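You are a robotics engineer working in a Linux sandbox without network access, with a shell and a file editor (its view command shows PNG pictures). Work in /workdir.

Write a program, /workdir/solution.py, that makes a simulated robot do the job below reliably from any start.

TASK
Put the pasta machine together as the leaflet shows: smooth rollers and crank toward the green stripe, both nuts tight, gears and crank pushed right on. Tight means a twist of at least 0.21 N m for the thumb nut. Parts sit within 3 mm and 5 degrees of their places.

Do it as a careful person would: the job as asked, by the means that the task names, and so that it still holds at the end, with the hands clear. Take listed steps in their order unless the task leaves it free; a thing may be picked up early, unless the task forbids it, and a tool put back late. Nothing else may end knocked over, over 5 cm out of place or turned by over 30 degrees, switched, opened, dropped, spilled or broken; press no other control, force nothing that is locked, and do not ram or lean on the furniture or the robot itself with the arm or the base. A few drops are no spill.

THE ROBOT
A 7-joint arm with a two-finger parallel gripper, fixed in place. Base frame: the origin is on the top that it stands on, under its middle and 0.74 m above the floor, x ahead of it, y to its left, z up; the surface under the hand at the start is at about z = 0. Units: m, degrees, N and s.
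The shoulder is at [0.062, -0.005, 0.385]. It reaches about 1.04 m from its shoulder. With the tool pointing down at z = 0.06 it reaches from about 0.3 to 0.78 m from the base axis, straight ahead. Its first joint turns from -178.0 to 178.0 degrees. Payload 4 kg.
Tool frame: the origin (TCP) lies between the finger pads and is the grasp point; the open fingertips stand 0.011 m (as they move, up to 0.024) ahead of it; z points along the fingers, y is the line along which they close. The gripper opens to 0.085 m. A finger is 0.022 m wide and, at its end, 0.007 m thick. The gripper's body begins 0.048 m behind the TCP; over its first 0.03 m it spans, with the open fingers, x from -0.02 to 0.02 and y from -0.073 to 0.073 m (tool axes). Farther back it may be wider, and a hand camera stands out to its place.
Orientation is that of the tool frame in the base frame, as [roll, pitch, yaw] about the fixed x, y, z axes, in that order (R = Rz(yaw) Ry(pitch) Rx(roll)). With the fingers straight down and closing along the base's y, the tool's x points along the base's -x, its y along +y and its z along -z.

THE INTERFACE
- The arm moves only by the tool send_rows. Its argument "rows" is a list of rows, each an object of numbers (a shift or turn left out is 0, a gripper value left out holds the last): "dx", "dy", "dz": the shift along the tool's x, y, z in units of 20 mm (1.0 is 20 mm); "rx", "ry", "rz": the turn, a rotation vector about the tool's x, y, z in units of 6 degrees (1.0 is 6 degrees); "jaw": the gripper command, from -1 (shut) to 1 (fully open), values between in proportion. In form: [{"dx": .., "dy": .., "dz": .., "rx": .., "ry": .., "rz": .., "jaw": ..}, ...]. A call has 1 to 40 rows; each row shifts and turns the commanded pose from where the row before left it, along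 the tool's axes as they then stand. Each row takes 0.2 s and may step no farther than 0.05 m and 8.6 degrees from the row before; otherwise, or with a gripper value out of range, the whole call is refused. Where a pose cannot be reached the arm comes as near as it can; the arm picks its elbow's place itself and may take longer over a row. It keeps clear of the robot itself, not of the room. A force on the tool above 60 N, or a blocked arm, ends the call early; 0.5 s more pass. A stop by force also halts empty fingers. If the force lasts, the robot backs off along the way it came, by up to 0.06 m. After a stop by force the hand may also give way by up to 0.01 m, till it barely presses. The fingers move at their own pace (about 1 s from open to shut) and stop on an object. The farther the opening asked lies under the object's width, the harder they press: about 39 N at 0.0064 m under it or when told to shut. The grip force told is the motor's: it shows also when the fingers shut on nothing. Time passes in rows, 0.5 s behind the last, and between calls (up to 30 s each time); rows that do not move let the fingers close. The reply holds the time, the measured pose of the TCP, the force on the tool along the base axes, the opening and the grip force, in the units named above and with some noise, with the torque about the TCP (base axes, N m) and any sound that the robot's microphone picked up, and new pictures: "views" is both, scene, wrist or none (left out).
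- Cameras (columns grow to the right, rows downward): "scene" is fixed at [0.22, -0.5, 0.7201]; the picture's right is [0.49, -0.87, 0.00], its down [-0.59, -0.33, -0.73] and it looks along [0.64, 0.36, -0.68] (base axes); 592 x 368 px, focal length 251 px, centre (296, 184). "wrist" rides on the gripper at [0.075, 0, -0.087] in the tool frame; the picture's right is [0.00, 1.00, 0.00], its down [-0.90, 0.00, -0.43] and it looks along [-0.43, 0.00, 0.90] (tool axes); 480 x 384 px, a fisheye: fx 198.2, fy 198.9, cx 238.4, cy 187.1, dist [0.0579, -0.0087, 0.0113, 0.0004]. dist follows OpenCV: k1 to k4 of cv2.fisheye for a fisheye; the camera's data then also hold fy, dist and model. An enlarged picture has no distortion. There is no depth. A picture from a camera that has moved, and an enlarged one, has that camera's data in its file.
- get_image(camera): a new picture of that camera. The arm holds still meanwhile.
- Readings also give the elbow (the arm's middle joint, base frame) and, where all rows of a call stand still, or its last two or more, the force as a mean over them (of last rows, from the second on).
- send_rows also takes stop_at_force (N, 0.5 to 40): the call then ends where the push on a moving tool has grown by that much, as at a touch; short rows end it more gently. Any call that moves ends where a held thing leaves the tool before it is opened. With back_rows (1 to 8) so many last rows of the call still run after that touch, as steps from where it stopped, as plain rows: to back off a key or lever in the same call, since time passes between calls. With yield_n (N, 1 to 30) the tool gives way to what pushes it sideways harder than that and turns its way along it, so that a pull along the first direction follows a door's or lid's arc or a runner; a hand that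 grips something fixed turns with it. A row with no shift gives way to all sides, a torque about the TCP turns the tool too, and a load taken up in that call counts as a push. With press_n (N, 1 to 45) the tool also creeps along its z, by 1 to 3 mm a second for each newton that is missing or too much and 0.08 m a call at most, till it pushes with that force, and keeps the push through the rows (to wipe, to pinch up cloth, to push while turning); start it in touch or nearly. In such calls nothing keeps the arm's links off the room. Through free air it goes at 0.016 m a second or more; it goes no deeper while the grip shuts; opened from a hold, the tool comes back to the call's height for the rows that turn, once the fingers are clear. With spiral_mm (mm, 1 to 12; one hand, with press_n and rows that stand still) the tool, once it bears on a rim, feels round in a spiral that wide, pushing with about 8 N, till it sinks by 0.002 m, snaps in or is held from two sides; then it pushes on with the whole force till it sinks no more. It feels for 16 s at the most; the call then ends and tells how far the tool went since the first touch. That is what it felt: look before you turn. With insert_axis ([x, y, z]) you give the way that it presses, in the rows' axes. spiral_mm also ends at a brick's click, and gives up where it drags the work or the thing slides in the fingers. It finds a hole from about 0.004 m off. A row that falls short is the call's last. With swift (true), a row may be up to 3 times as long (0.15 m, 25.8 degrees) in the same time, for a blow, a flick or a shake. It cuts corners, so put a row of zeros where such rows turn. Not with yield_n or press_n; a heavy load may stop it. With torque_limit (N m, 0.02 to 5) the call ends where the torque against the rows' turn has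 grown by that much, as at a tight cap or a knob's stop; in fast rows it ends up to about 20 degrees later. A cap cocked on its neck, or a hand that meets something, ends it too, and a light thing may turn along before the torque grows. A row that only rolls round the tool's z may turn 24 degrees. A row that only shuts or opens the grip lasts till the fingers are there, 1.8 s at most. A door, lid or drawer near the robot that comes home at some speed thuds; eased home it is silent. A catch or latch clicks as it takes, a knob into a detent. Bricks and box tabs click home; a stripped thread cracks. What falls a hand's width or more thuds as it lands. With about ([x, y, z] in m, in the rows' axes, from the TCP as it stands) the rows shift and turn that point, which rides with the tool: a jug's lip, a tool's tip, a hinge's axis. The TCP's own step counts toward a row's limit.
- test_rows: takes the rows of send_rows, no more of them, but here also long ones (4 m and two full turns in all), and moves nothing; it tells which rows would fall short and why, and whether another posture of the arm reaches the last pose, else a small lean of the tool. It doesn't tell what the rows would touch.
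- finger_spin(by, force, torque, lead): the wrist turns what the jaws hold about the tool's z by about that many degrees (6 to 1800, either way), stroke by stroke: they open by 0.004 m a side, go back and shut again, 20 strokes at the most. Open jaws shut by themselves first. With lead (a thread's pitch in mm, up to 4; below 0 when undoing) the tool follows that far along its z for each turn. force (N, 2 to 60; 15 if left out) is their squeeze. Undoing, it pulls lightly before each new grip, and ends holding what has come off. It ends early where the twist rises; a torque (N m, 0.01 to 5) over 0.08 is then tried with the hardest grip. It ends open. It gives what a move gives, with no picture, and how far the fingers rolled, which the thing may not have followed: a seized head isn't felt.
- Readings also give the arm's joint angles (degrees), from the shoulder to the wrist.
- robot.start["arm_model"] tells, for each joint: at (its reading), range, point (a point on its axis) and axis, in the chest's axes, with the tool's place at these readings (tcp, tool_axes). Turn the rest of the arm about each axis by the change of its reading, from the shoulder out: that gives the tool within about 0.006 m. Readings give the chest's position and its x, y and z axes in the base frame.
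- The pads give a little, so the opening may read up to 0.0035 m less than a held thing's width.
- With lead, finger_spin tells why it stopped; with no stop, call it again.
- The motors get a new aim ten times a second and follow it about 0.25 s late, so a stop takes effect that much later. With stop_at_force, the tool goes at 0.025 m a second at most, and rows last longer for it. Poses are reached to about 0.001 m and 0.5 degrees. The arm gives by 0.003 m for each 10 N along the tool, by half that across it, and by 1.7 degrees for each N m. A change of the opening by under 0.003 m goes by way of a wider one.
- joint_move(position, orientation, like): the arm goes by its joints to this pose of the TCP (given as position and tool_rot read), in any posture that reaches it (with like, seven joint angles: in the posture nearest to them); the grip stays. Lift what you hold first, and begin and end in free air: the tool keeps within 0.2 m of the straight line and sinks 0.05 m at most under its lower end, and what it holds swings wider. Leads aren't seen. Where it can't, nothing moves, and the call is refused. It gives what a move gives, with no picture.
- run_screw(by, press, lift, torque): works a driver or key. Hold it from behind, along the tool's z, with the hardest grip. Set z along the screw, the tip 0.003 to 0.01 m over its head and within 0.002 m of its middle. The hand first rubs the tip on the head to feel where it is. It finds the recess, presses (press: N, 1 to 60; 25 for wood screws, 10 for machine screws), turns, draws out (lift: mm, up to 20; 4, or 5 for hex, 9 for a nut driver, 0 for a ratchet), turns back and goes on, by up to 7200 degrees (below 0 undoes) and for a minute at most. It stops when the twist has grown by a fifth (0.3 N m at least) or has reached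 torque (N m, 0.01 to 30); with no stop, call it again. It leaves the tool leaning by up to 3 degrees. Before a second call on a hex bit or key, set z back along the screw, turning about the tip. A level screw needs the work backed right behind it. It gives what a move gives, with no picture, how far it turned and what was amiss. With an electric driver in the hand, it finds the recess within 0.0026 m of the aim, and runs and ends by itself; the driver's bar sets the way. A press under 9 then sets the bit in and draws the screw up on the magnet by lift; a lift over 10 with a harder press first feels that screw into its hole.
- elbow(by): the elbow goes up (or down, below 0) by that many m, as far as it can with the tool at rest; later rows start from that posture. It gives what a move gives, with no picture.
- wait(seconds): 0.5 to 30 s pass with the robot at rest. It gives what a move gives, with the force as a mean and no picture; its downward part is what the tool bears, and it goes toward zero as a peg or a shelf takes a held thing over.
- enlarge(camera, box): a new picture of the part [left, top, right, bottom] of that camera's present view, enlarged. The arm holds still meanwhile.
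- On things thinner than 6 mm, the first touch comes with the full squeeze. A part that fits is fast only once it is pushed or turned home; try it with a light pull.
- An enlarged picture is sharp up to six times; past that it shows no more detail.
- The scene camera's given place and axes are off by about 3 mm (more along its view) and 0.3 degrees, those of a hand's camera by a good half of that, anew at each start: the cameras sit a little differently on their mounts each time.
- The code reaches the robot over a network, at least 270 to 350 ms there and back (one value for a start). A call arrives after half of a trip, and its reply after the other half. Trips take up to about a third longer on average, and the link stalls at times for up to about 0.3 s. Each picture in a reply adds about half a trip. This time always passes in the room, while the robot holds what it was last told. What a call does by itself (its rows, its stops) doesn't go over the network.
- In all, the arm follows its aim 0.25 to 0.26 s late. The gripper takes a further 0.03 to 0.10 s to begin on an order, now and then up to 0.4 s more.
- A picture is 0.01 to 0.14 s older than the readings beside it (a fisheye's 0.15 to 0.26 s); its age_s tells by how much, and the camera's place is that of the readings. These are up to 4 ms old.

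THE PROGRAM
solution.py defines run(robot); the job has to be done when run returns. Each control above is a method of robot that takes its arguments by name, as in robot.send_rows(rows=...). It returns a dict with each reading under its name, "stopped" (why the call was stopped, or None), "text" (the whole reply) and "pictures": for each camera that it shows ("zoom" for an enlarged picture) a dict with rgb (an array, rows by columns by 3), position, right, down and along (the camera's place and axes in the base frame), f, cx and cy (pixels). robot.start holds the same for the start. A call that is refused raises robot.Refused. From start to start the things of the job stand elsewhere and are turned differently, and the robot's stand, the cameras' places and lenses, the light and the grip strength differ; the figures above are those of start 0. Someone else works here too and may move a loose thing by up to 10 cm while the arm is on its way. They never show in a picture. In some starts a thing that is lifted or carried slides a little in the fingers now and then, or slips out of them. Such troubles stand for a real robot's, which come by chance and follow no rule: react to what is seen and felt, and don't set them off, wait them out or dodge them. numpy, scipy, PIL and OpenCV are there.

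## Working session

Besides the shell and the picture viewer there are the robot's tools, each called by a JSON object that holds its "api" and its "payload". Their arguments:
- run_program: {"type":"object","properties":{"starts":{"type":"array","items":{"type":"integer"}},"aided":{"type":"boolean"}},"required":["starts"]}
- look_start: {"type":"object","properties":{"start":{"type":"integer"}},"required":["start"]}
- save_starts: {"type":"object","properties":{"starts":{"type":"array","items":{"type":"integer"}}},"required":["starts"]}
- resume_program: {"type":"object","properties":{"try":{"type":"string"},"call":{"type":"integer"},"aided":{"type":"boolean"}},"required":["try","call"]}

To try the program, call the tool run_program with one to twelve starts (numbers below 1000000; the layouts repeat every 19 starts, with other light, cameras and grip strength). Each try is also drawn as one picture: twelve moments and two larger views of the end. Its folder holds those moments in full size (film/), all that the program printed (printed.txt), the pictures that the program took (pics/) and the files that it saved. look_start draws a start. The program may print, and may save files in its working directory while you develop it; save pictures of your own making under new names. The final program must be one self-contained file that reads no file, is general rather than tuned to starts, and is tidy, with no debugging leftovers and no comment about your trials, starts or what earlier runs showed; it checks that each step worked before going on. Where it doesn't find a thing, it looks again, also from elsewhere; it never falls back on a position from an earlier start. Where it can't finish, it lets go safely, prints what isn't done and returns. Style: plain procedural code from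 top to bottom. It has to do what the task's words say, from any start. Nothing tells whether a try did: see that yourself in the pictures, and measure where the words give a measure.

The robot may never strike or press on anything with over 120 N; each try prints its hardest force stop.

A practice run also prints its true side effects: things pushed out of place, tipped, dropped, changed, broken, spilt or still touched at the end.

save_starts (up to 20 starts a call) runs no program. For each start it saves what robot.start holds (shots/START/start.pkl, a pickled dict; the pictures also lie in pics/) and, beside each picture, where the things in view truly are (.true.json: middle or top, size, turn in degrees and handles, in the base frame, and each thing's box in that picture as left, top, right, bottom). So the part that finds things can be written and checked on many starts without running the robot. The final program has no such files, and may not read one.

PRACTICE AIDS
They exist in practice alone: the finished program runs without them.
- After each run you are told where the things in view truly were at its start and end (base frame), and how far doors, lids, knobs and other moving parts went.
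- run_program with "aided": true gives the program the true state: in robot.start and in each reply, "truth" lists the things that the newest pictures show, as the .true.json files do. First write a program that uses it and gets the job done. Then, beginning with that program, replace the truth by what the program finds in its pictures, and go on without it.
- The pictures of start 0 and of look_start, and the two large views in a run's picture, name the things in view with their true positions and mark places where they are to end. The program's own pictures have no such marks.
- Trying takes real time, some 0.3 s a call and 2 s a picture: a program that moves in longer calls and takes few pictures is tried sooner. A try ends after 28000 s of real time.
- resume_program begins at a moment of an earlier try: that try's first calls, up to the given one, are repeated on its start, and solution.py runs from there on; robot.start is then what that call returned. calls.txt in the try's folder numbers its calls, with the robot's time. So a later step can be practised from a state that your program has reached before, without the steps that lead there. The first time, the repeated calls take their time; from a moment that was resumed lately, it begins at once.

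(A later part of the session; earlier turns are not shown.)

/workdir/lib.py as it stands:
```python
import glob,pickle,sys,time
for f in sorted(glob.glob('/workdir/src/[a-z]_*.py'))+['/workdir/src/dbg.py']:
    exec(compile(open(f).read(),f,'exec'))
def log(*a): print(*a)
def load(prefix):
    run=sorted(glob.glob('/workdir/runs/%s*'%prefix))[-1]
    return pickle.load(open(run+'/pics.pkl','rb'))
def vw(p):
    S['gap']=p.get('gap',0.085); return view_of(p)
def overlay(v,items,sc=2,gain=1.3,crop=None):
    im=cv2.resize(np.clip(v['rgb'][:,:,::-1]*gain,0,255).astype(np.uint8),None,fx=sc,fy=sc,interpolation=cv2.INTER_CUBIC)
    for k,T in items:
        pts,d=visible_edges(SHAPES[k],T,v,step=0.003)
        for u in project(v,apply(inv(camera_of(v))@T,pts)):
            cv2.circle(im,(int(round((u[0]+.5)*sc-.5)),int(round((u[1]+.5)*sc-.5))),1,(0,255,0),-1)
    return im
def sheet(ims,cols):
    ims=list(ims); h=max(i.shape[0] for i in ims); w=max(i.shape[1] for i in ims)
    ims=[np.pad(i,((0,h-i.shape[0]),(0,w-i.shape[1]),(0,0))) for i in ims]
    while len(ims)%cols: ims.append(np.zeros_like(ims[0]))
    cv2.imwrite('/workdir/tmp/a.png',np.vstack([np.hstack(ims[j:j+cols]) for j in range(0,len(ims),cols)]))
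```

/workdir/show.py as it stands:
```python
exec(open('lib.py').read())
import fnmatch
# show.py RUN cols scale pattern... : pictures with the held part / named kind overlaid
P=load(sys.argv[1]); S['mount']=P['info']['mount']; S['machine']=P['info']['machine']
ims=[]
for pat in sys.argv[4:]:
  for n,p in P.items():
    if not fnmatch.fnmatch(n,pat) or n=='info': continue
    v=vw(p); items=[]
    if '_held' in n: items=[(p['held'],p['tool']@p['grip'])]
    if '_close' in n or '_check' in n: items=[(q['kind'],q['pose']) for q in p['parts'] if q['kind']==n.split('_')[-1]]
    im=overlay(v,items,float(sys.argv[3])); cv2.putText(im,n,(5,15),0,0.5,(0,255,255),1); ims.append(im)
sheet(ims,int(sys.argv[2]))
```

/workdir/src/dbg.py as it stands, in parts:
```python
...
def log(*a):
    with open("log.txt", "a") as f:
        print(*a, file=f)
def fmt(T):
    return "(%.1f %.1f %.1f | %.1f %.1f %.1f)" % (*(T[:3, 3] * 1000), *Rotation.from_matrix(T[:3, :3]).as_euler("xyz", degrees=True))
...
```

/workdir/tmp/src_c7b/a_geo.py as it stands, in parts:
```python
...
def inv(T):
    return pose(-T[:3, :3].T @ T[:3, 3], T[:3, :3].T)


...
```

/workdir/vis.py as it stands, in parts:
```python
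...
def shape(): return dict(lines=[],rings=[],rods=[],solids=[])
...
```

View /workdir/tmp/a.png

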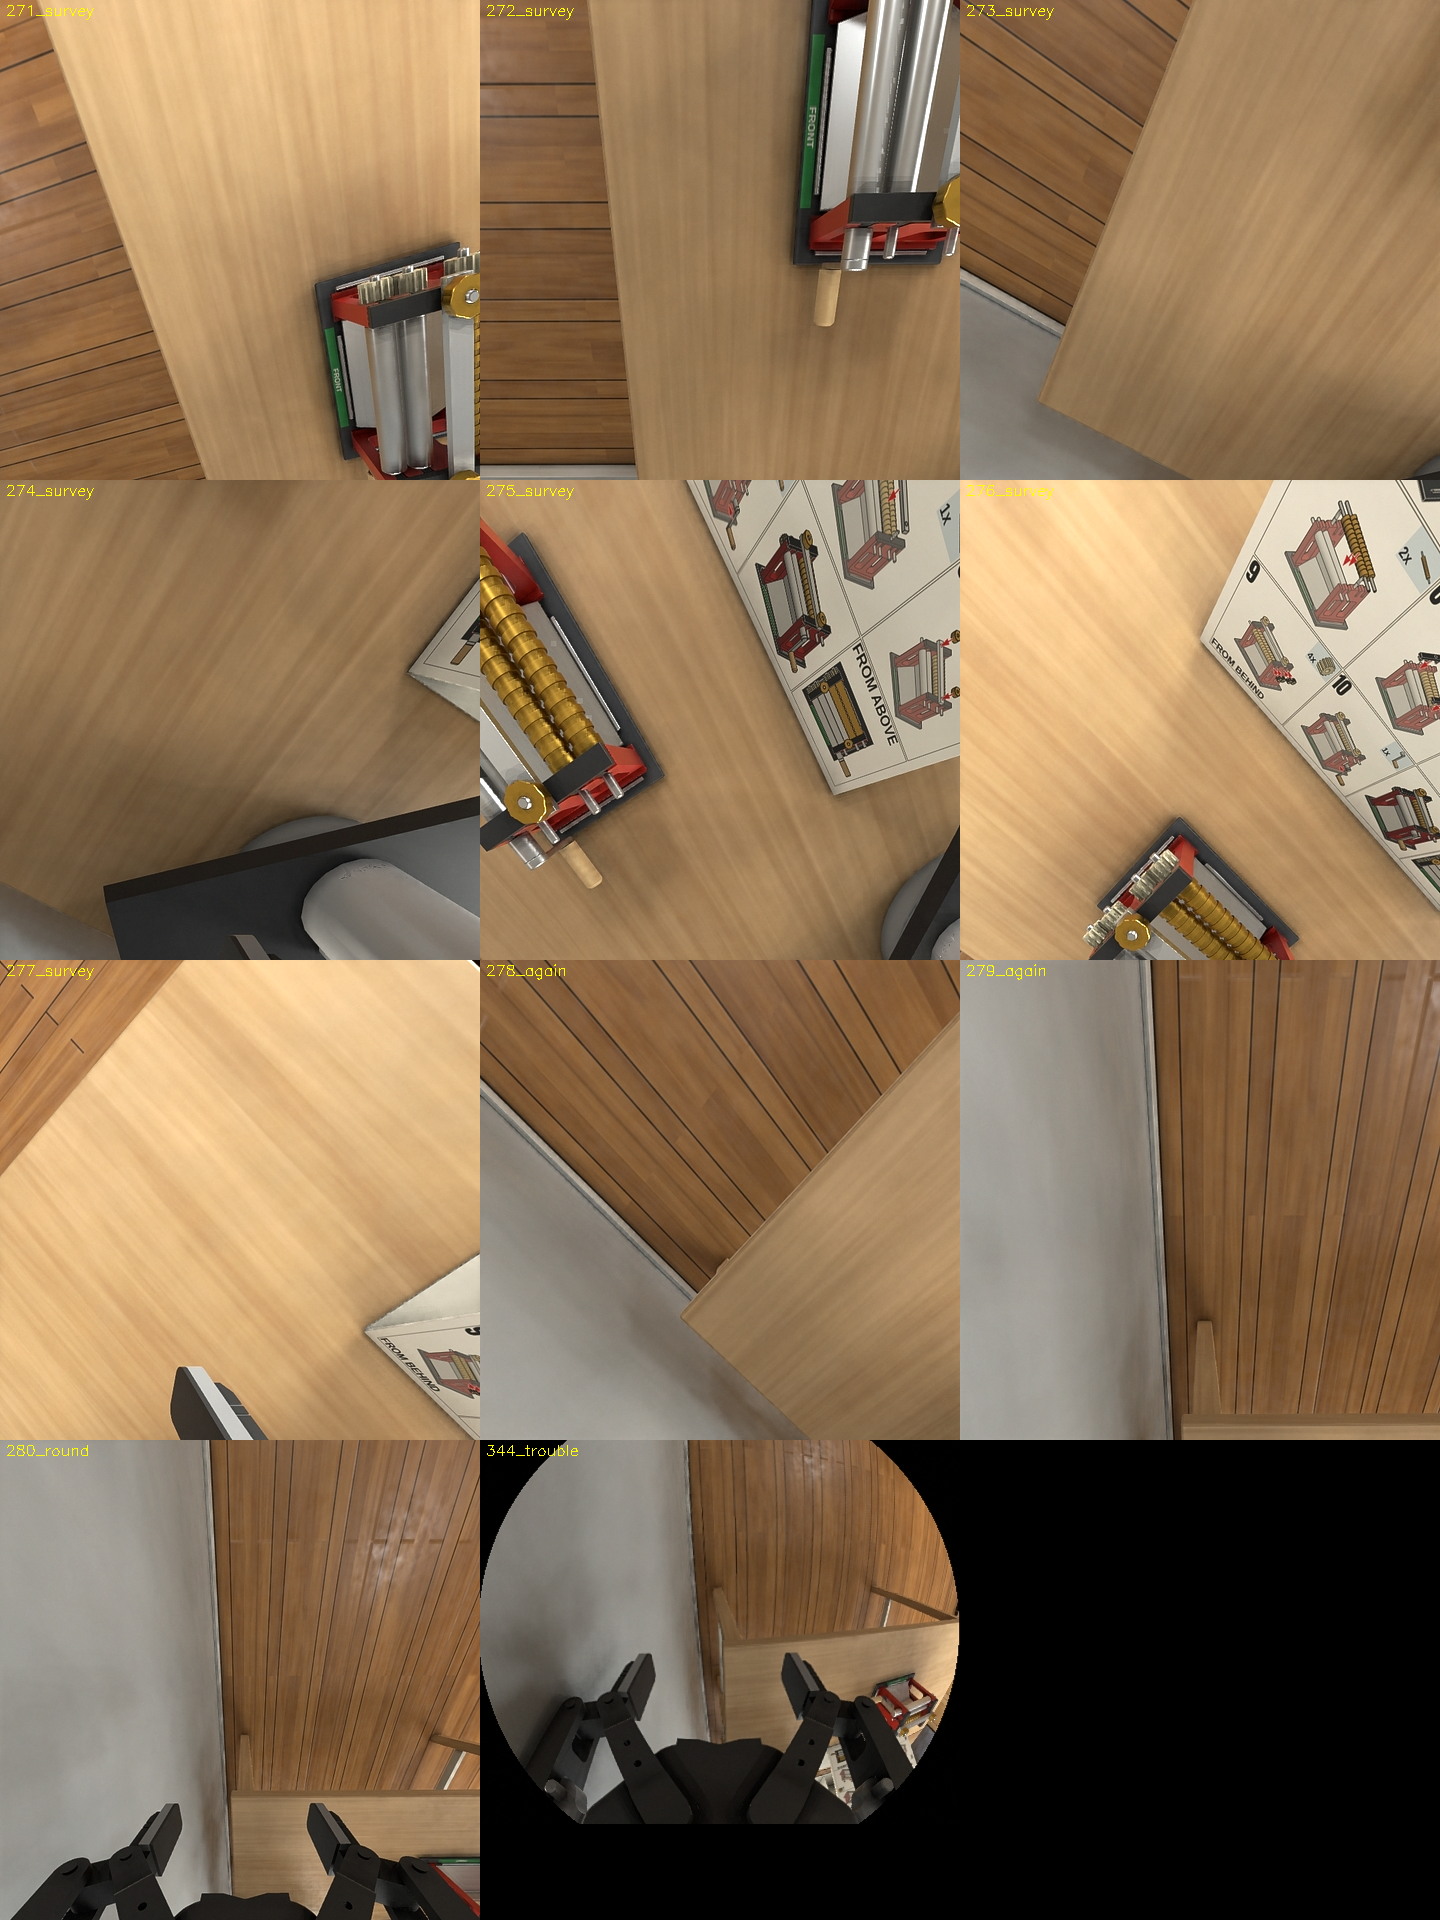

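View /workdir/runs/023_start22/film/11_2795s.png

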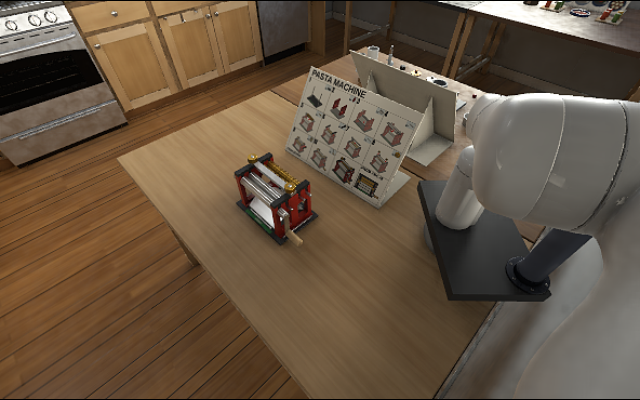

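```bash
cd /workdir && sed -n 672,800p runs/023_start25/log.txt | grep -v "^    #.*g8[45]\.[0-9]/0 q[-0-9 ]*$" | cut -c1-230
```

```text
  check wheel (-1.5 -0.8 2.9 | 0.0 0.0 0.0) 0.75 machine (-1.2 0.1 0.0 | 0.0 0.0 -0.1) 0.56
DOUBT
    #555 t1726 (-29.5 3.7 240.3 | 0.1 -0.1 168.8) F [0.1 0.1 0. ] M [ 0.02  0.04 -0.05] g11.5/0 q -18 37 -7 87 5 56 133
    #570 t1746 (27.2 -5.7 240.8 | 0.1 0.0 -11.2) F [ 0.1  0.1 -0.3] M [-0.02 -0.04  0.02] g85.1/0 q 4 33 20 96 -13 54 -35 short: row 1
cal (541.9 -96.1 0.0 | 0.0 0.0 135.1) 0.8130081300813008 [ 0.3513 -0.6144 -0.5379] [0.0265 0.0115 0.0468]
    #576 t1757 (-4.5 -29.0 239.4 | -0.1 0.1 -101.3) F [-0.6  0.   0.3] M [-0.01  0.01 -0.01] g85.1/0 q -6 36 5 87 -3 56 -135 short: row 1
    found gear (-140.5 221.0 34.3 | 49.3 69.9 -107.7) share 0.36 merit -0.32
    found gear (-153.3 212.9 31.7 | 105.2 28.8 118.6) share 0.33 merit -0.16
    found gear (-153.0 213.0 33.3 | 102.8 -21.7 106.6) share 0.36 merit -0.18
    found gear (-141.3 217.5 27.4 | -57.2 -60.6 84.8) share 0.31 merit -0.14
    found gear (-102.7 -45.5 115.0 | 125.1 84.7 124.8) share 0.71 merit 0.03
   still wheel 0.00
   moved wheel [(np.float64(0.4238346815109253), '(487.3 650.8 0.0 | 0.0 0.0 135.2)')]
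   still wheel 0.00
   moved wheel [(np.float64(0.43317505717277527), '(602.7 830.1 0.0 | 0.0 0.0 135.2)')]
plan wheel (609.8 -706.6 0.0 | 0.0 0.0 0.6) None
stage wheel None
MISHAP Trouble('it could not be taken') None
    #618 t1858 (-6.4 -26.7 239.6 | -0.1 0.0 -101.3) F [ 0.1 -0.1  0.2] M [-0.01  0.01  0.02] g85.1/0 q 0 37 16 88 -11 57 -128 short: row 1
    #629 t1872 (7.6 28.6 239.8 | 0.0 -0.2 78.4) F [ 0.   0.6 -0.1] M [ 0.01 -0.    0.02] g85.1/0 q -20 32 -10 96 7 53 41 short: row 1
cal (542.0 -96.2 0.0 | 0.0 0.0 135.2) 0.8181818181818182 [ 0.63   -0.8377 -0.6829] [-0.0304 -0.058  -0.0422]
    #636 t1885 (-29.9 5.9 240.4 | 0.1 0.0 168.7) F [-0.8  0.3  0. ] M [ 0.01 -0.04 -0.03] g85.1/0 q -22 38 -13 86 10 57 130 short: row 1
    #651 t1912 (-75.1 185.0 351.8 | -0.0 0.2 44.8) F [ 0.1 -0.5  0.8] M [0.01 0.01 0.  ] g85.1/0 q -19 28 25 82 -12 73 45 short: row 1
   still wheel 0.00
   moved wheel [(np.float64(0.4283817708492279), '(466.1 631.1 0.0 | 0.0 0.0 135.2)')]
plan wheel (565.9 -473.5 0.0 | 0.0 0.0 4.0) None
stage wheel ('(0.0 2.5 32.2 | 0.0 10.0 90.0)', '(440.6 -160.0 0.0 | 0.0 0.0 60.0)')
    #656 t1930 (446.5 -228.3 291.8 | 0.4 0.2 134.7) F [-0.3 -1.   0. ] M [ 0.01 -0.    0.01] g22.5/0 q 52 31 4 86 -2 63 42
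    #657 t1933 (567.1 -458.3 91.3 | -0.1 9.7 94.3) F [ 0.3 -0.4 -0.4] M [-0.03 -0.01 -0.01] g22.5/0 q 61 73 12 39 -11 60 -4
  close wheel (-0.6 -3.7 0.0 | 0.0 0.0 -4.4) 0.05
    #659 t1937 (567.2 -400.0 293.9 | -0.2 0.2 89.8) F [-0.1 -0.1  0.1] M [-0.01  0.02  0.01] g22.5/0 q 60 63 11 22 -10 95 -11
   still wheel 0.00
   moved wheel [(np.float64(0.4312150478363037), '(313.1 539.0 0.0 | 0.0 0.0 135.2)')]
plan wheel (611.7 -276.4 0.0 | 0.0 0.0 -2.3) ('(11.5 -0.0 31.3 | 0.0 -0.0 180.0)', '(-109.0 -47.0 103.0 | 0.0 0.0 180.0)')
    #661 t1939 (567.3 -400.0 293.4 | -0.1 0.2 89.3) F [-0.3  0.6  0.5] M [-0.03  0.03  0.05] g32.8/0 q 60 63 11 22 -10 95 -11
    #662 t1945 (609.6 -281.8 95.8 | -0.7 3.4 176.3) F [-14.6  -7.2   4. ] M [ 0.83 -2.09 -0.56] g32.8/0 q 60 57 -6 75 3 47 66
    #663 t1946 (610.0 -285.0 95.6 | 0.3 3.5 177.2) F [-32.3  -8.7   9.5] M [ 1.   -4.49 -0.59] g32.8/0 q 60 57 -6 76 3 46 67
    #664 t1948 (609.7 -287.3 100.5 | -0.3 6.4 176.5) F [-2.2 -0.1  1.3] M [ 0.08 -0.09  0.  ] g32.8/0 q 57 57 -9 76 2 46 69 stops so far: 1, the hardest at 69 N stopped in row 4: the force on the tool passed its limit at 69 N (the
    #665 t1949 (608.4 -285.3 96.9 | 0.6 2.8 177.0) F [-0.4 -1.   0.5] M [ 0.01 -0.1  -0.02] g32.8/0 q 60 57 -6 76 4 46 66 stops so far: 1, the hardest at 69 N
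MISHAP Trouble('the hand was stopped on its way: stopped in row 4: the force on the tool passed its limit at 69 N (the readings are from after the stop); the commanded pose is now the measured one') None
    #667 t1956 (-28.2 7.0 243.5 | -0.0 -0.3 168.7) F [0.  0.4 0.5] M [0.01 0.01 0.02] g32.8/0 q -19 36 -8 87 6 57 133 stops so far: 1, the hardest at 69 N
    #668 t1958 (-28.2 6.8 243.3 | -0.1 -0.3 168.7) F [ 0.5 -0.8  0.6] M [0.01 0.01 0.  ] g85.1/0 q -19 37 -8 87 6 57 133 stops so far: 1, the hardest at 69 N
    #672 t1965 (6.3 28.8 240.3 | 0.0 0.2 78.4) F [-0.2 -0.5  1. ] M [ 0.    0.03 -0.03] g85.1/0 q -4 32 15 96 -10 53 57 stops so far: 1, the hardest at 69 N
    #673 t1966 (6.3 28.8 240.3 | -0.0 0.2 78.5) F [ 0.1  0.1 -0.9] M [-0.01  0.01  0.02] g85.1/0 q -4 32 15 96 -10 53 57 stops so far: 1, the hardest at 69 N
    #677 t1972 (28.4 -6.0 239.2 | -0.1 0.0 -11.8) F [-0.4  0.1  0.3] M [0.02 0.01 0.04] g85.1/0 q 16 36 39 97 -26 57 -24 stops so far: 1, the hardest at 69 N
    #678 t1973 (28.3 -6.0 239.3 | -0.1 0.0 -11.8) F [ 0.6  0.1 -0.1] M [ 0.01  0.03 -0.01] g85.1/0 q 16 36 39 97 -26 57 -24 stops so far: 1, the hardest at 69 N
    #682 t1976 (28.1 -6.0 239.4 | -0.1 0.0 -11.8) F [ 0.3  0.3 -0.7] M [ 0.03 -0.01  0.02] g85.1/0 q 4 33 20 96 -14 53 -35 short: row 1 stops so far: 1, the hardest at 69 N
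    #683 t1980 (-5.3 -30.6 239.5 | 0.0 0.2 -101.3) F [0.  0.4 0.8] M [-0.01 -0.02  0.01] g85.1/0 q 16 42 43 88 -31 63 -112 stops so far: 1, the hardest at 69 N
    #684 t1980 (-5.3 -30.6 239.5 | 0.0 0.2 -101.3) F [ 0.9  0.7 -1.1] M [-0.   -0.04  0.01] g85.1/0 q 16 42 43 88 -30 63 -112 stops so far: 1, the hardest at 69 N
cal (542.1 -96.2 0.0 | 0.0 0.0 135.2) 0.7876823338735819 [ 0.4693 -0.8042 -1.2571] [-0.0491 -0.0063 -0.0222]
    #688 t1984 (-5.2 -30.5 239.5 | 0.0 0.2 -101.3) F [-0.8  0.1  0.4] M [ 0.01  0.02 -0.02] g85.1/0 q 16 42 43 88 -30 63 -112 stops so far: 1, the hardest at 69 N
    #689 t1986 (-5.4 -30.5 239.8 | 0.0 0.1 -101.3) F [-0.6 -0.5  1.2] M [ 0.01  0.02 -0.04] g85.1/0 q -6 37 5 87 -4 57 -134 short: row 1 stops so far: 1, the hardest at 69 N
    #690 t1990 (-278.9 -160.2 334.3 | -20.6 12.6 -32.4) F [-0.1  0.  -0.3] M [-0.01 -0.01  0.  ] g85.1/0 q -13 64 -6 18 8 74 -64 stops so far: 1, the hardest at 69 N
    #692 t1993 (-57.7 -171.6 353.1 | 0.1 -0.2 -15.4) F [-1.  -0.1  0.7] M [0.   0.03 0.04] g85.1/0 q -4 52 -9 34 7 94 -61 stops so far: 1, the hardest at 69 N
    #694 t1997 (206.7 -147.9 353.5 | -0.1 0.0 -0.1) F [ 0.1 -0.1  0.3] M [0.01 0.01 0.04] g85.1/0 q 8 25 -17 86 7 70 -71 stops so far: 1, the hardest at 69 N
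    #696 t2001 (452.9 -112.7 355.2 | -0.2 0.1 29.7) F [0.3 0.7 0.1] M [-0.02  0.01  0.  ] g85.1/0 q 28 16 -30 100 9 66 -76 stops so far: 1, the hardest at 69 N
    #698 t2002 (452.9 -112.8 355.0 | -0.2 0.1 29.7) F [0.5 0.2 0.6] M [0.01 0.03 0.03] g85.1/0 q 28 16 -30 100 9 66 -76 short: row 1 stops so far: 1, the hardest at 69 N
    #699 t2004 (433.9 -10.2 348.6 | 0.2 -0.0 29.7) F [-0.1 -0.6  0.4] M [ 0.02 -0.02 -0.01] g85.1/0 q 21 2 -30 116 1 62 -66 stops so far: 1, the hardest at 69 N
    #700 t2006 (433.9 -10.4 348.6 | 0.2 -0.0 29.7) F [ 0.1 -0.5  0.1] M [-0.04  0.02 -0.01] g85.1/0 q 21 2 -30 116 1 62 -66 short: row 1 stops so far: 1, the hardest at 69 N
    #701 t2007 (432.2 -8.9 354.7 | 0.2 0.1 29.7) F [0.5 0.1 0.5] M [0.04 0.02 0.01] g85.1/0 q 21 1 -29 116 1 64 -65 stops so far: 1, the hardest at 69 N
    #703 t2009 (432.2 -8.8 354.7 | 0.2 -0.0 29.7) F [-0.5 -0.1  0.3] M [-0.01  0.01 -0.03] g85.1/0 q 21 1 -29 116 1 64 -65 short: row 1 stops so far: 1, the hardest at 69 N
    #704 t2012 (187.2 88.1 353.3 | 0.0 -0.2 -29.8) F [ 0.4 -0.3 -1. ] M [-0.01  0.01  0.01] g85.1/0 q -7 1 -1 116 0 63 -69 stops so far: 1, the hardest at 69 N
    #706 t2016 (-75.6 77.7 352.9 | -0.0 0.0 -45.2) F [0.1 0.4 0.2] M [0.02 0.02 0.03] g85.1/0 q -20 31 5 74 -3 75 -65 stops so far: 1, the hardest at 69 N
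    #708 t2020 (-374.1 69.5 339.9 | -20.0 13.6 -47.5) F [ 0.3 -0.7 -0.7] M [-0.01 -0.01 -0.02] g85.1/0 q -28 62 8 20 -5 74 -59 stops so far: 1, the hardest at 69 N
    #710 t2032 (551.7 -233.8 296.9 | 0.1 0.3 44.6) F [0.  0.6 0.6] M [-0.04  0.    0.  ] g85.1/0 q 54 35 -13 79 8 67 -67 stops so far: 1, the hardest at 69 N
    #711 t2033 (551.2 -234.1 297.2 | -0.0 0.3 44.5) F [-0.4 -0.6  0.6] M [-0.04  0.04  0.03] g85.1/0 q 54 35 -13 79 8 67 -67 stops so far: 1, the hardest at 69 N
    #712 t2035 (556.3 -233.2 292.9 | -0.3 -0.2 45.0) F [-0.4  0.7  0.2] M [-0.06  0.   -0.02] g85.1/0 q 54 35 -13 80 8 66 -67 stops so far: 1, the hardest at 69 N
   still wheel 0.00
   moved wheel [(np.float64(0.42610013484954834), '(482.7 652.4 0.0 | 0.0 0.0 135.2)')]
plan wheel (568.1 -481.0 0.0 | 0.0 0.0 1.3) None
stage wheel ('(0.0 2.5 32.2 | 0.0 10.0 90.0)', '(440.7 -159.9 0.0 | 0.0 0.0 60.0)')
    #714 t2038 (556.2 -233.2 292.9 | -0.3 -0.1 45.0) F [-0.3  0.1 -0.4] M [-0.02 -0.01 -0.01] g22.4/0 q 54 35 -13 80 8 66 -67 stops so far: 1, the hardest at 69 N
    #715 t2041 (568.3 -468.0 89.7 | 0.2 9.8 91.3) F [-0.1 -0.2  0.9] M [-0.01 -0.01  0.  ] g22.4/0 q 54 76 -17 33 21 63 -18 stops so far: 1, the hardest at 69 N
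  close wheel (2.6 -4.4 0.0 | 0.0 0.0 -0.8) 0.16
    #717 t2045 (547.8 -406.5 293.8 | 0.1 0.3 104.9) F [0.1 0.4 0.4] M [-0.04  0.    0.  ] g22.4/0 q 54 65 -20 20 18 96 0 stops so far: 1, the hardest at 69 N
   still wheel 0.00
   moved wheel [(np.float64(0.4788301885128021), '(300.1 528.7 0.0 | 0.0 0.0 135.2)')]
plan wheel (611.3 -271.5 0.0 | 0.0 0.0 -0.1) ('(11.5 -0.0 31.3 | 0.0 -0.0 180.0)', '(-109.0 -47.0 103.0 | 0.0 0.0 180.0)')
    #719 t2047 (547.6 -406.4 293.2 | 0.1 0.3 104.9) F [-1.   0.4  0.1] M [-0.01 -0.01  0.  ] g32.4/0 q 54 65 -20 20 18 96 0 stops so far: 1, the hardest at 69 N
    #720 t2052 (610.5 -281.6 97.1 | -0.9 3.8 177.6) F [-17.3  -7.    4.1] M [ 0.91 -2.25 -0.64] g32.4/0 q 47 62 -34 74 33 52 48 stops so far: 1, the hardest at 69 N
    #721 t2054 (610.4 -280.9 96.9 | -0.9 3.6 177.9) F [-15.4  -7.2   4.9] M [ 0.85 -2.27 -0.56] g32.4/0 q 57 58 -12 75 8 48 64 short: row 1 stops so far: 1, the hardest at 69 N
    #722 t2056 (610.2 -279.8 96.3 | -0.8 3.5 178.1) F [-32.7 -16.4   7. ] M [ 1.79 -4.33 -1.23] g32.4/0 q 57 57 -12 75 8 48 64 stops so far: 1, the hardest at 69 N
    #723 t2057 (609.7 -284.8 100.2 | -0.9 6.8 177.9) F [-1.8 -0.1  1. ] M [ 0.08 -0.12  0.  ] g32.4/0 q 54 58 -14 75 7 47 67 stops so far: 2, the hardest at 69 N stopped in row 3: the force on the tool passed its limit at 69 N (th
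    #724 t2058 (609.2 -283.0 97.4 | 0.4 3.0 178.8) F [ 0.1 -0.2  0.6] M [-0.01  0.01  0.01] g32.4/0 q 58 57 -11 76 9 46 64 stops so far: 2, the hardest at 69 N
```

```bash
cd /workdir && cat runs/023_start24/printed.txt | cut -c1-300; sed -n '/MARK final/,$p' runs/023_start24/log.txt | grep -v "^    #.*g8[45]\.[0-9]/0 q[-0-9 ]*$" | grep -v "found gear" | cut -c1-230 | head -70
```

```text
doubt final
TROUBLE final Trouble('a gear was not found')
== MARK final call 465 real 2083
    #466 t1516 (-182.2 21.6 241.0 | 0.1 0.2 164.9) F [ 0.5 -0.2  0. ] M [-0.03  0.    0.  ] g11.6/0 q 3 18 7 121 -3 41 37
  check wheel (-2.5 0.5 0.6 | 0.0 0.0 0.0) 0.89 machine (-0.9 0.8 0.0 | 0.0 0.0 0.4) 0.70
  check wheel (-1.5 0.3 0.1 | 0.0 0.0 0.0) 0.87 machine (-0.8 0.8 0.0 | 0.0 0.0 0.4) 0.68
  check wheel (-1.4 0.2 1.2 | 0.0 0.0 0.0) 0.91 machine (-0.8 0.8 0.0 | 0.0 0.0 0.4) 0.69
  check wheel (-1.4 -1.6 3.5 | 0.0 0.0 0.0) 0.88 machine (-0.8 0.8 0.0 | 0.0 0.0 0.5) 0.68
DOUBT
    #471 t1528 (5.9 -30.3 240.6 | -0.1 -0.0 -78.6) F [-0.6  0.2 -0.2] M [ 0.01 -0.   -0.01] g11.6/0 q -4 39 -21 86 16 58 125
    #486 t1549 (-6.1 28.8 239.7 | 0.1 0.2 101.4) F [ 0.1 -0.1  0.5] M [-0.02 -0.02  0.02] g85.3/0 q 25 32 18 97 -11 53 -37 short: row 1
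cal (539.8 95.9 0.0 | 0.0 0.0 45.0) 0.6438356164383562 [-2.4367  0.7001 -1.3218] [ 0.4002 -0.0858 -0.0074]
    #492 t1561 (30.7 5.5 239.8 | -0.1 0.2 11.2) F [-0.6  1.1  0. ] M [-0.01 -0.02 -0.02] g85.3/0 q 28 38 24 88 -17 58 -124 short: row 1
    #500 t1572 (-168.6 25.3 265.1 | -0.1 0.0 15.2) F [-0.4  0.1  0.4] M [0.02 0.02 0.  ] g85.3/0 q 20 16 26 118 -9 47 -108 short: row 1
    #508 t1599 (-337.1 -204.9 350.7 | 0.2 0.1 -45.1) F [ 0.4 -0.1 -0.9] M [ 0.01  0.01 -0.01] g85.3/0 q -19 27 28 84 -13 72 -132 short: row 1
   still wheel 0.11
   moved wheel [(np.float64(0.4792511463165283), '(331.2 592.1 0.0 | 0.0 0.0 135.0)')]
    #555 t1731 (-153.6 4.7 298.4 | -0.2 -0.1 -135.1) F [ 0.6 -0.3  0. ] M [ 0.02 -0.02  0.  ] g85.3/0 q -22 18 -26 109 9 55 82 short: row 1
    #567 t1768 (-83.4 21.9 261.0 | 0.1 0.0 -119.8) F [ 0.1 -0.7  0.1] M [-0.01 -0.01  0.04] g85.3/0 q -8 25 -20 106 11 51 87 short: row 1
TROUBLE Traceback (most recent call last):
  File "solution.py", line 2417, in run
    step()
    ~~~~^^
  File "solution.py", line 2387, in final
    check_gears()
    ~~~~~~~~~~~^^
  File "solution.py", line 2292, in check_gears
    look_for_anew(found_in_place(step))
    ~~~~~~~~~~~~~^^^^^^^^^^^^^^^^^^^^^^
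  File "solution.py", line 2399, in look_for_anew
    _anew(part)
    ~~~~~^^^^^^
  File "solution.py", line 2249, in look_for_anew
    find_again(part["kind"], [spot])
    ~~~~~~~~~~^^^^^^^^^^^^^^^^^^^^^^
  File "solution.py", line 1486, in find_again
    raise Trouble("a %s was not found" % NAMES[kind])
<run_path>.Trouble: a gear was not found
```

```bash
cd /workdir && python3 - <<'E'
exec(open('lib.py').read())
P=load('023_start24'); M=P['info']['machine']
last=None
for n,p in P.items():
    if n=='info': continue
    l=[fmt(inv(M)@q['pose']) for q in p['parts'] if q['kind']=='leaflet']
    if l!=last: print(n,l); last=l
E
sed -n '/MARK final/,$p' runs/023_start24/log.txt | awk '/^    #/' | awk '{print}' | cut -c1-140 | sed -n 18,90p | awk '{print $1,$2,$3,$4,$5,$7,$8,$9,$10,$11,$12,$13,$14}' | column -c 200 | head -40
```

```text
001_wide []
003_cal ['(-2.2 156.5 0.0 | 0.0 0.0 0.1)']
023_again ['(92.5 219.1 0.0 | 0.0 0.0 0.0)']bash: column: command not found
```

```bash
cd /workdir && python3 - <<'E'
import re
for l in open('runs/023_start24/log.txt'):
    m=re.match(r'    #(\d+) t(\d+) \((.*?)\) F \[(.*?)\]',l)
    if m:
        f=[float(x) for x in m[4].split()]
        if abs(f[0])+abs(f[1])>5 or 'leant' in l or 'brush' in l or 'touch' in l: print(l[:230].rstrip())
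    elif l.startswith('== MARK'): print(l.rstrip())
E
python3 show.py 023_start24 4 0.8 '*_survey' >/dev/null; python3 - <<'E'
import cv2,glob,numpy as np
fs=sorted(glob.glob('/workdir/runs/023_start24/film/*'))
ims=[cv2.imread(f) for f in fs]
for im,f in zip(ims,fs): cv2.putText(im,f.split('/')[-1],(5,15),0,0.5,(0,255,255),1)
cv2.imwrite('/workdir/tmp/b.png',np.vstack([np.hstack(ims[i:i+3]) for i in range(0,12,3)]))
E
```

```text
== MARK setup call 0 real 0
== MARK frame1 call 46 real 139
== MARK frame2 call 64 real 201
== MARK chute call 82 real 258
== MARK roller1 call 99 real 316
== MARK roller2 call 119 real 383
== MARK roller3 call 138 real 447
== MARK roller4 call 156 real 525
== MARK bar1 call 173 real 590
== MARK bar2 call 190 real 643
== MARK tie call 208 real 693
== MARK nut1 call 223 real 735
== MARK nut2 call 257 real 1172
== MARK gear1 call 274 real 1538
    #305 t1125 (-107.7 -47.2 135.0 | -3.0 -0.9 179.5) F [-1.3 -0.8 -0.9] M [ 0.01 -0.    0.  ] g24.0/28 q -10 42 -10 104 9 38 39 the tool went since the first touch: [0.003, 0.0044, 0.0016] stopped in row 10: it sank and bears aga
== MARK gear2 call 314 real 1695
== MARK gear3 call 350 real 1785
== MARK gear4 call 387 real 1891
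== MARK crank call 423 real 1974
    #453 t1486 (154.3 6.1 82.5 | -0.2 -8.1 179.9) F [-3.   5.7 -0.4] M [-0.21 -0.19 -0.4 ] g20.0/28 q 24 68 8 52 -4 68 26
    #454 t1489 (154.8 -18.4 65.8 | 0.0 -8.4 180.0) F [ 1.8  5.7 -4.2] M [-0.2  -0.18 -0.35] g20.0/28 q 22 71 8 48 -4 69 28
== MARK final call 465 real 2083
```

View /workdir/tmp/b.png

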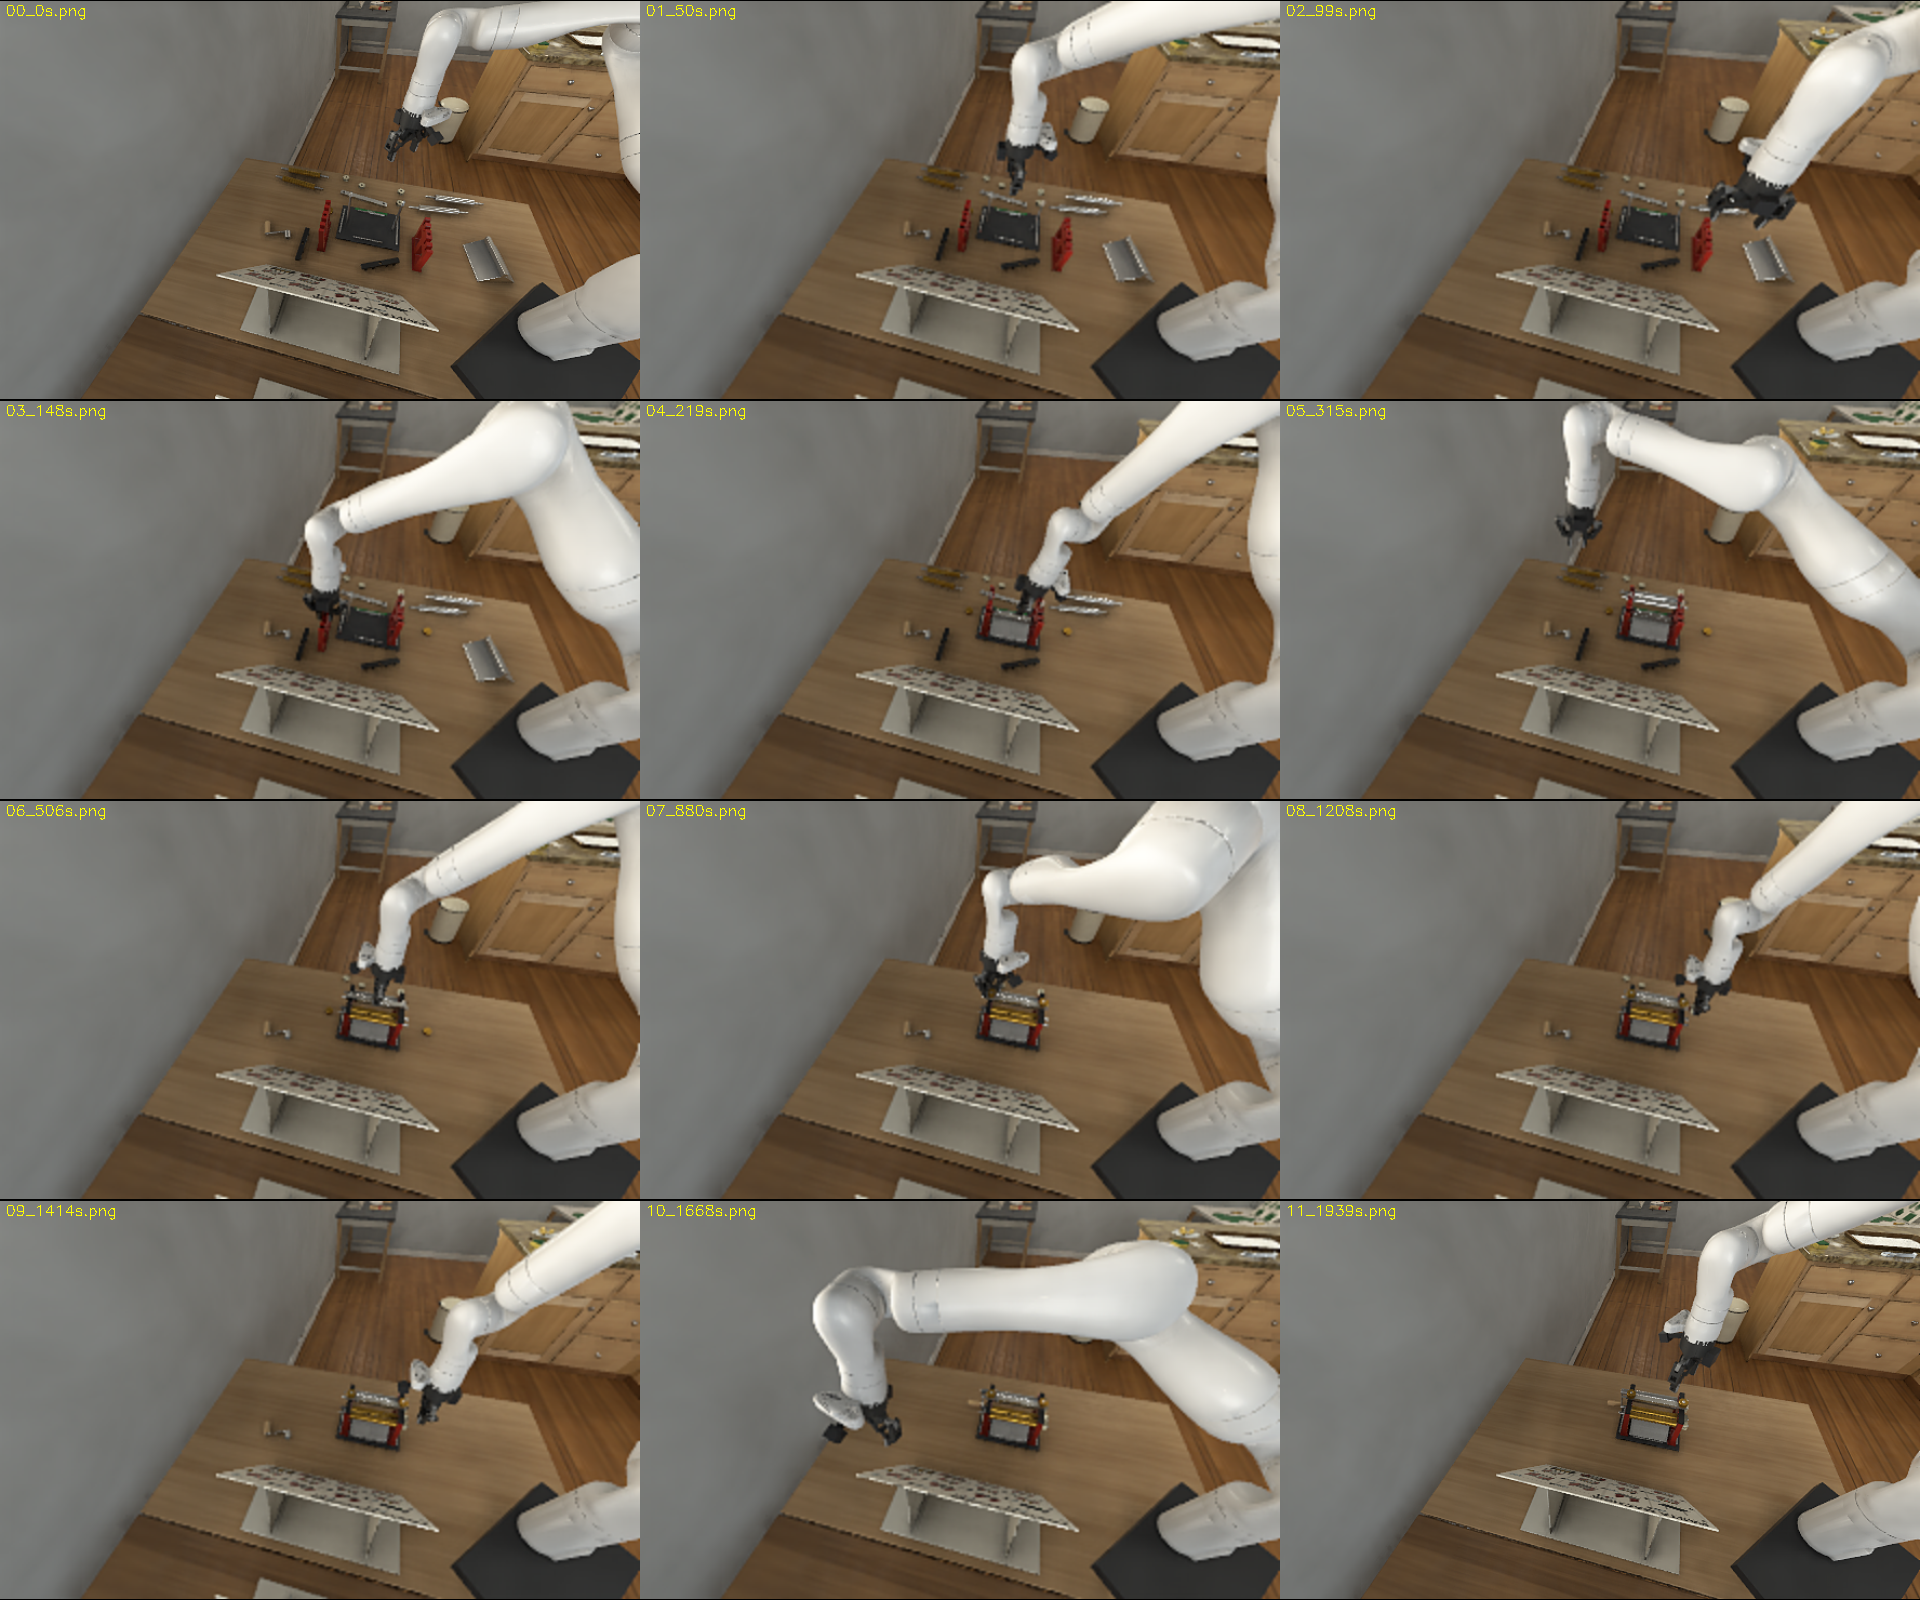

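```bash
cd /workdir && sed -n '/MARK final/,$p' runs/023_start24/log.txt | grep '^    #' | sed -n 18,120p | cut -c5-75 | awk 'NR%1==0' | sed 's/F \[.*//' | paste - - | cut -c1-140; python3 - <<'E'
import cv2,numpy as np
a=cv2.imread('/workdir/runs/023_start24/film.png'); print(a.shape)
cv2.imwrite('/workdir/tmp/b.png',a[-a.shape[0]*2//5:])
E
```

```text
#503 t1578 (72.7 91.4 264.6 | 0.1 -0.0 14.9) 	#505 t1592 (72.5 91.5 264.7 | -0.0 0.0 14.9) 
#506 t1597 (-337.4 -204.0 351.0 | 0.2 0.1 -45.1) 	#508 t1599 (-337.1 -204.9 350.7 | 0.2 0.1 -45.1) 
#509 t1603 (-54.5 -170.3 351.6 | -0.2 0.1 -14.8) 	#511 t1609 (148.9 -77.6 355.0 | -0.1 -0.1 75.0) 
#513 t1612 (325.2 -55.0 330.3 | -18.0 16.1 102.4) 	#515 t1616 (327.3 200.0 342.8 | -9.2 7.8 119.4) 
#517 t1620 (92.6 194.3 352.3 | -0.1 0.0 120.0) 	#519 t1623 (-141.1 198.5 353.3 | -0.1 0.0 105.1) 
#521 t1627 (-316.3 6.6 352.8 | 0.2 -0.0 44.9) 	#523 t1637 (254.6 268.4 293.7 | 0.0 -0.2 -135.3) 
#525 t1644 (148.5 558.2 264.5 | -0.2 -0.1 135.1) 	#526 t1645 (148.5 558.4 264.5 | -0.2 -0.1 135.2) 
#528 t1648 (189.8 632.0 262.8 | 0.1 0.2 134.7) 	#530 t1651 (76.1 629.6 263.9 | -0.1 -0.2 135.2) 
#532 t1668 (324.2 267.9 261.3 | 11.3 3.9 -104.6) 	#533 t1669 (324.2 268.0 261.2 | 11.3 4.0 -104.6) 
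#535 t1671 (354.8 230.1 261.2 | 11.3 4.0 -104.6) 	#537 t1673 (299.3 169.7 260.7 | 11.3 4.0 -104.6) 
#539 t1689 (-163.0 -37.7 263.2 | -0.2 0.2 -149.8) 	#540 t1690 (-162.9 -37.7 263.1 | -0.2 0.2 -149.7) 
#542 t1693 (-251.2 109.3 264.8 | 0.1 0.1 -150.3) 	#544 t1697 (-34.2 39.6 261.7 | 0.1 0.1 -150.3) 
#546 t1700 (-78.8 -185.9 266.0 | -0.1 -0.2 -149.6) 	#548 t1704 (-251.4 -87.5 263.6 | -0.1 -0.2 -150.0) 
#550 t1725 (-30.7 -117.5 296.6 | 0.2 0.2 -135.0) 	#551 t1726 (-30.8 -117.6 296.8 | 0.2 0.2 -135.0) 
#553 t1729 (-153.7 4.9 298.3 | -0.2 -0.1 -135.1) 	#555 t1731 (-153.6 4.7 298.4 | -0.2 -0.1 -135.1) 
#556 t1734 (75.7 -9.3 298.6 | 0.3 0.1 -135.1) 	#558 t1737 (72.3 -218.6 297.5 | -0.1 -0.2 -135.0) 
#560 t1741 (-100.9 -188.8 297.3 | -0.1 0.4 -135.0) 	#562 t1762 (61.7 -66.6 263.6 | -0.2 -0.4 -120.3) 
#563 t1762 (61.6 -66.7 263.7 | -0.2 -0.4 -120.3) 	#565 t1766 (-83.6 22.0 261.0 | 0.1 0.0 -119.7) 
#567 t1768 (-83.4 21.9 261.0 | 0.1 0.0 -119.8) 	#568 t1771 (137.0 64.6 267.4 | 0.1 0.0 -119.7) 
#570 t1774 (167.5 -120.4 262.8 | 0.0 -0.0 -120.2) 	#572 t1777 (12.6 -151.7 265.2 | 0.0 -0.0 -120.2) 
#574 t1792 (12.6 -151.7 265.1 | 0.0 -0.0 -120.2) 	#575 t1797 (-421.0 -153.7 351.0 | 0.0 0.2 -164.8) 
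#577 t1801 (-143.0 -185.3 353.2 | -0.0 -0.1 -135.2) 	#579 t1804 (97.6 -148.7 352.9 | -0.2 -0.0 -164.7) 
#581 t1808 (309.5 -110.3 323.8 | 10.8 21.3 -178.1) 	#583 t1812 (331.2 153.3 335.0 | 1.7 12.2 -180.0) 
#585 t1816 (93.9 149.1 352.6 | -0.0 -0.1 -179.8) 	#587 t1820 (-159.3 168.6 354.7 | 0.1 -0.0 164.9) 
#589 t1823 (-309.5 46.7 352.8 | -0.1 0.4 120.1) 	#591 t1832 (119.1 -66.1 261.8 | -0.1 -0.2 149.9) 
#592 t1833 (119.0 -66.1 262.0 | -0.1 -0.2 149.9) 	#594 t1836 (202.7 81.1 264.3 | -0.1 -0.2 149.9) 
#596 t1839 (186.1 -99.7 263.9 | 0.2 0.2 150.0) 	#598 t1842 (33.7 -213.5 262.5 | -0.2 -0.2 150.1) 
#600 t1845 (33.3 -15.7 264.7 | 0.2 0.2 150.1) 	#602 t1860 (-155.4 -25.8 266.6 | -0.0 0.0 135.1) 
#603 t1861 (-155.2 -25.8 266.5 | -0.0 0.0 135.1) 	#605 t1864 (-33.5 93.3 262.0 | -0.0 0.0 135.1) 
#607 t1868 (-47.1 -132.7 263.4 | 0.0 0.0 134.7) 	#609 t1872 (-272.3 -149.5 263.6 | 0.0 -0.0 135.0) 
#611 t1875 (-225.5 44.5 263.0 | 0.0 0.0 135.2) 	#613 t1902 (35.9 -42.2 266.2 | 0.3 -0.1 149.8) 
#614 t1903 (35.9 -42.3 266.4 | 0.3 -0.1 149.8) 	#616 t1906 (119.3 103.6 264.6 | -0.5 -0.0 149.9) 
#618 t1910 (165.3 -116.6 263.2 | 0.2 -0.2 150.0) 	#620 t1913 (-49.2 -189.2 264.7 | 0.0 0.2 150.1) 
#622 t1916 (-52.5 6.8 264.1 | 0.0 0.2 150.1) 	
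(1000, 1280, 3)
```

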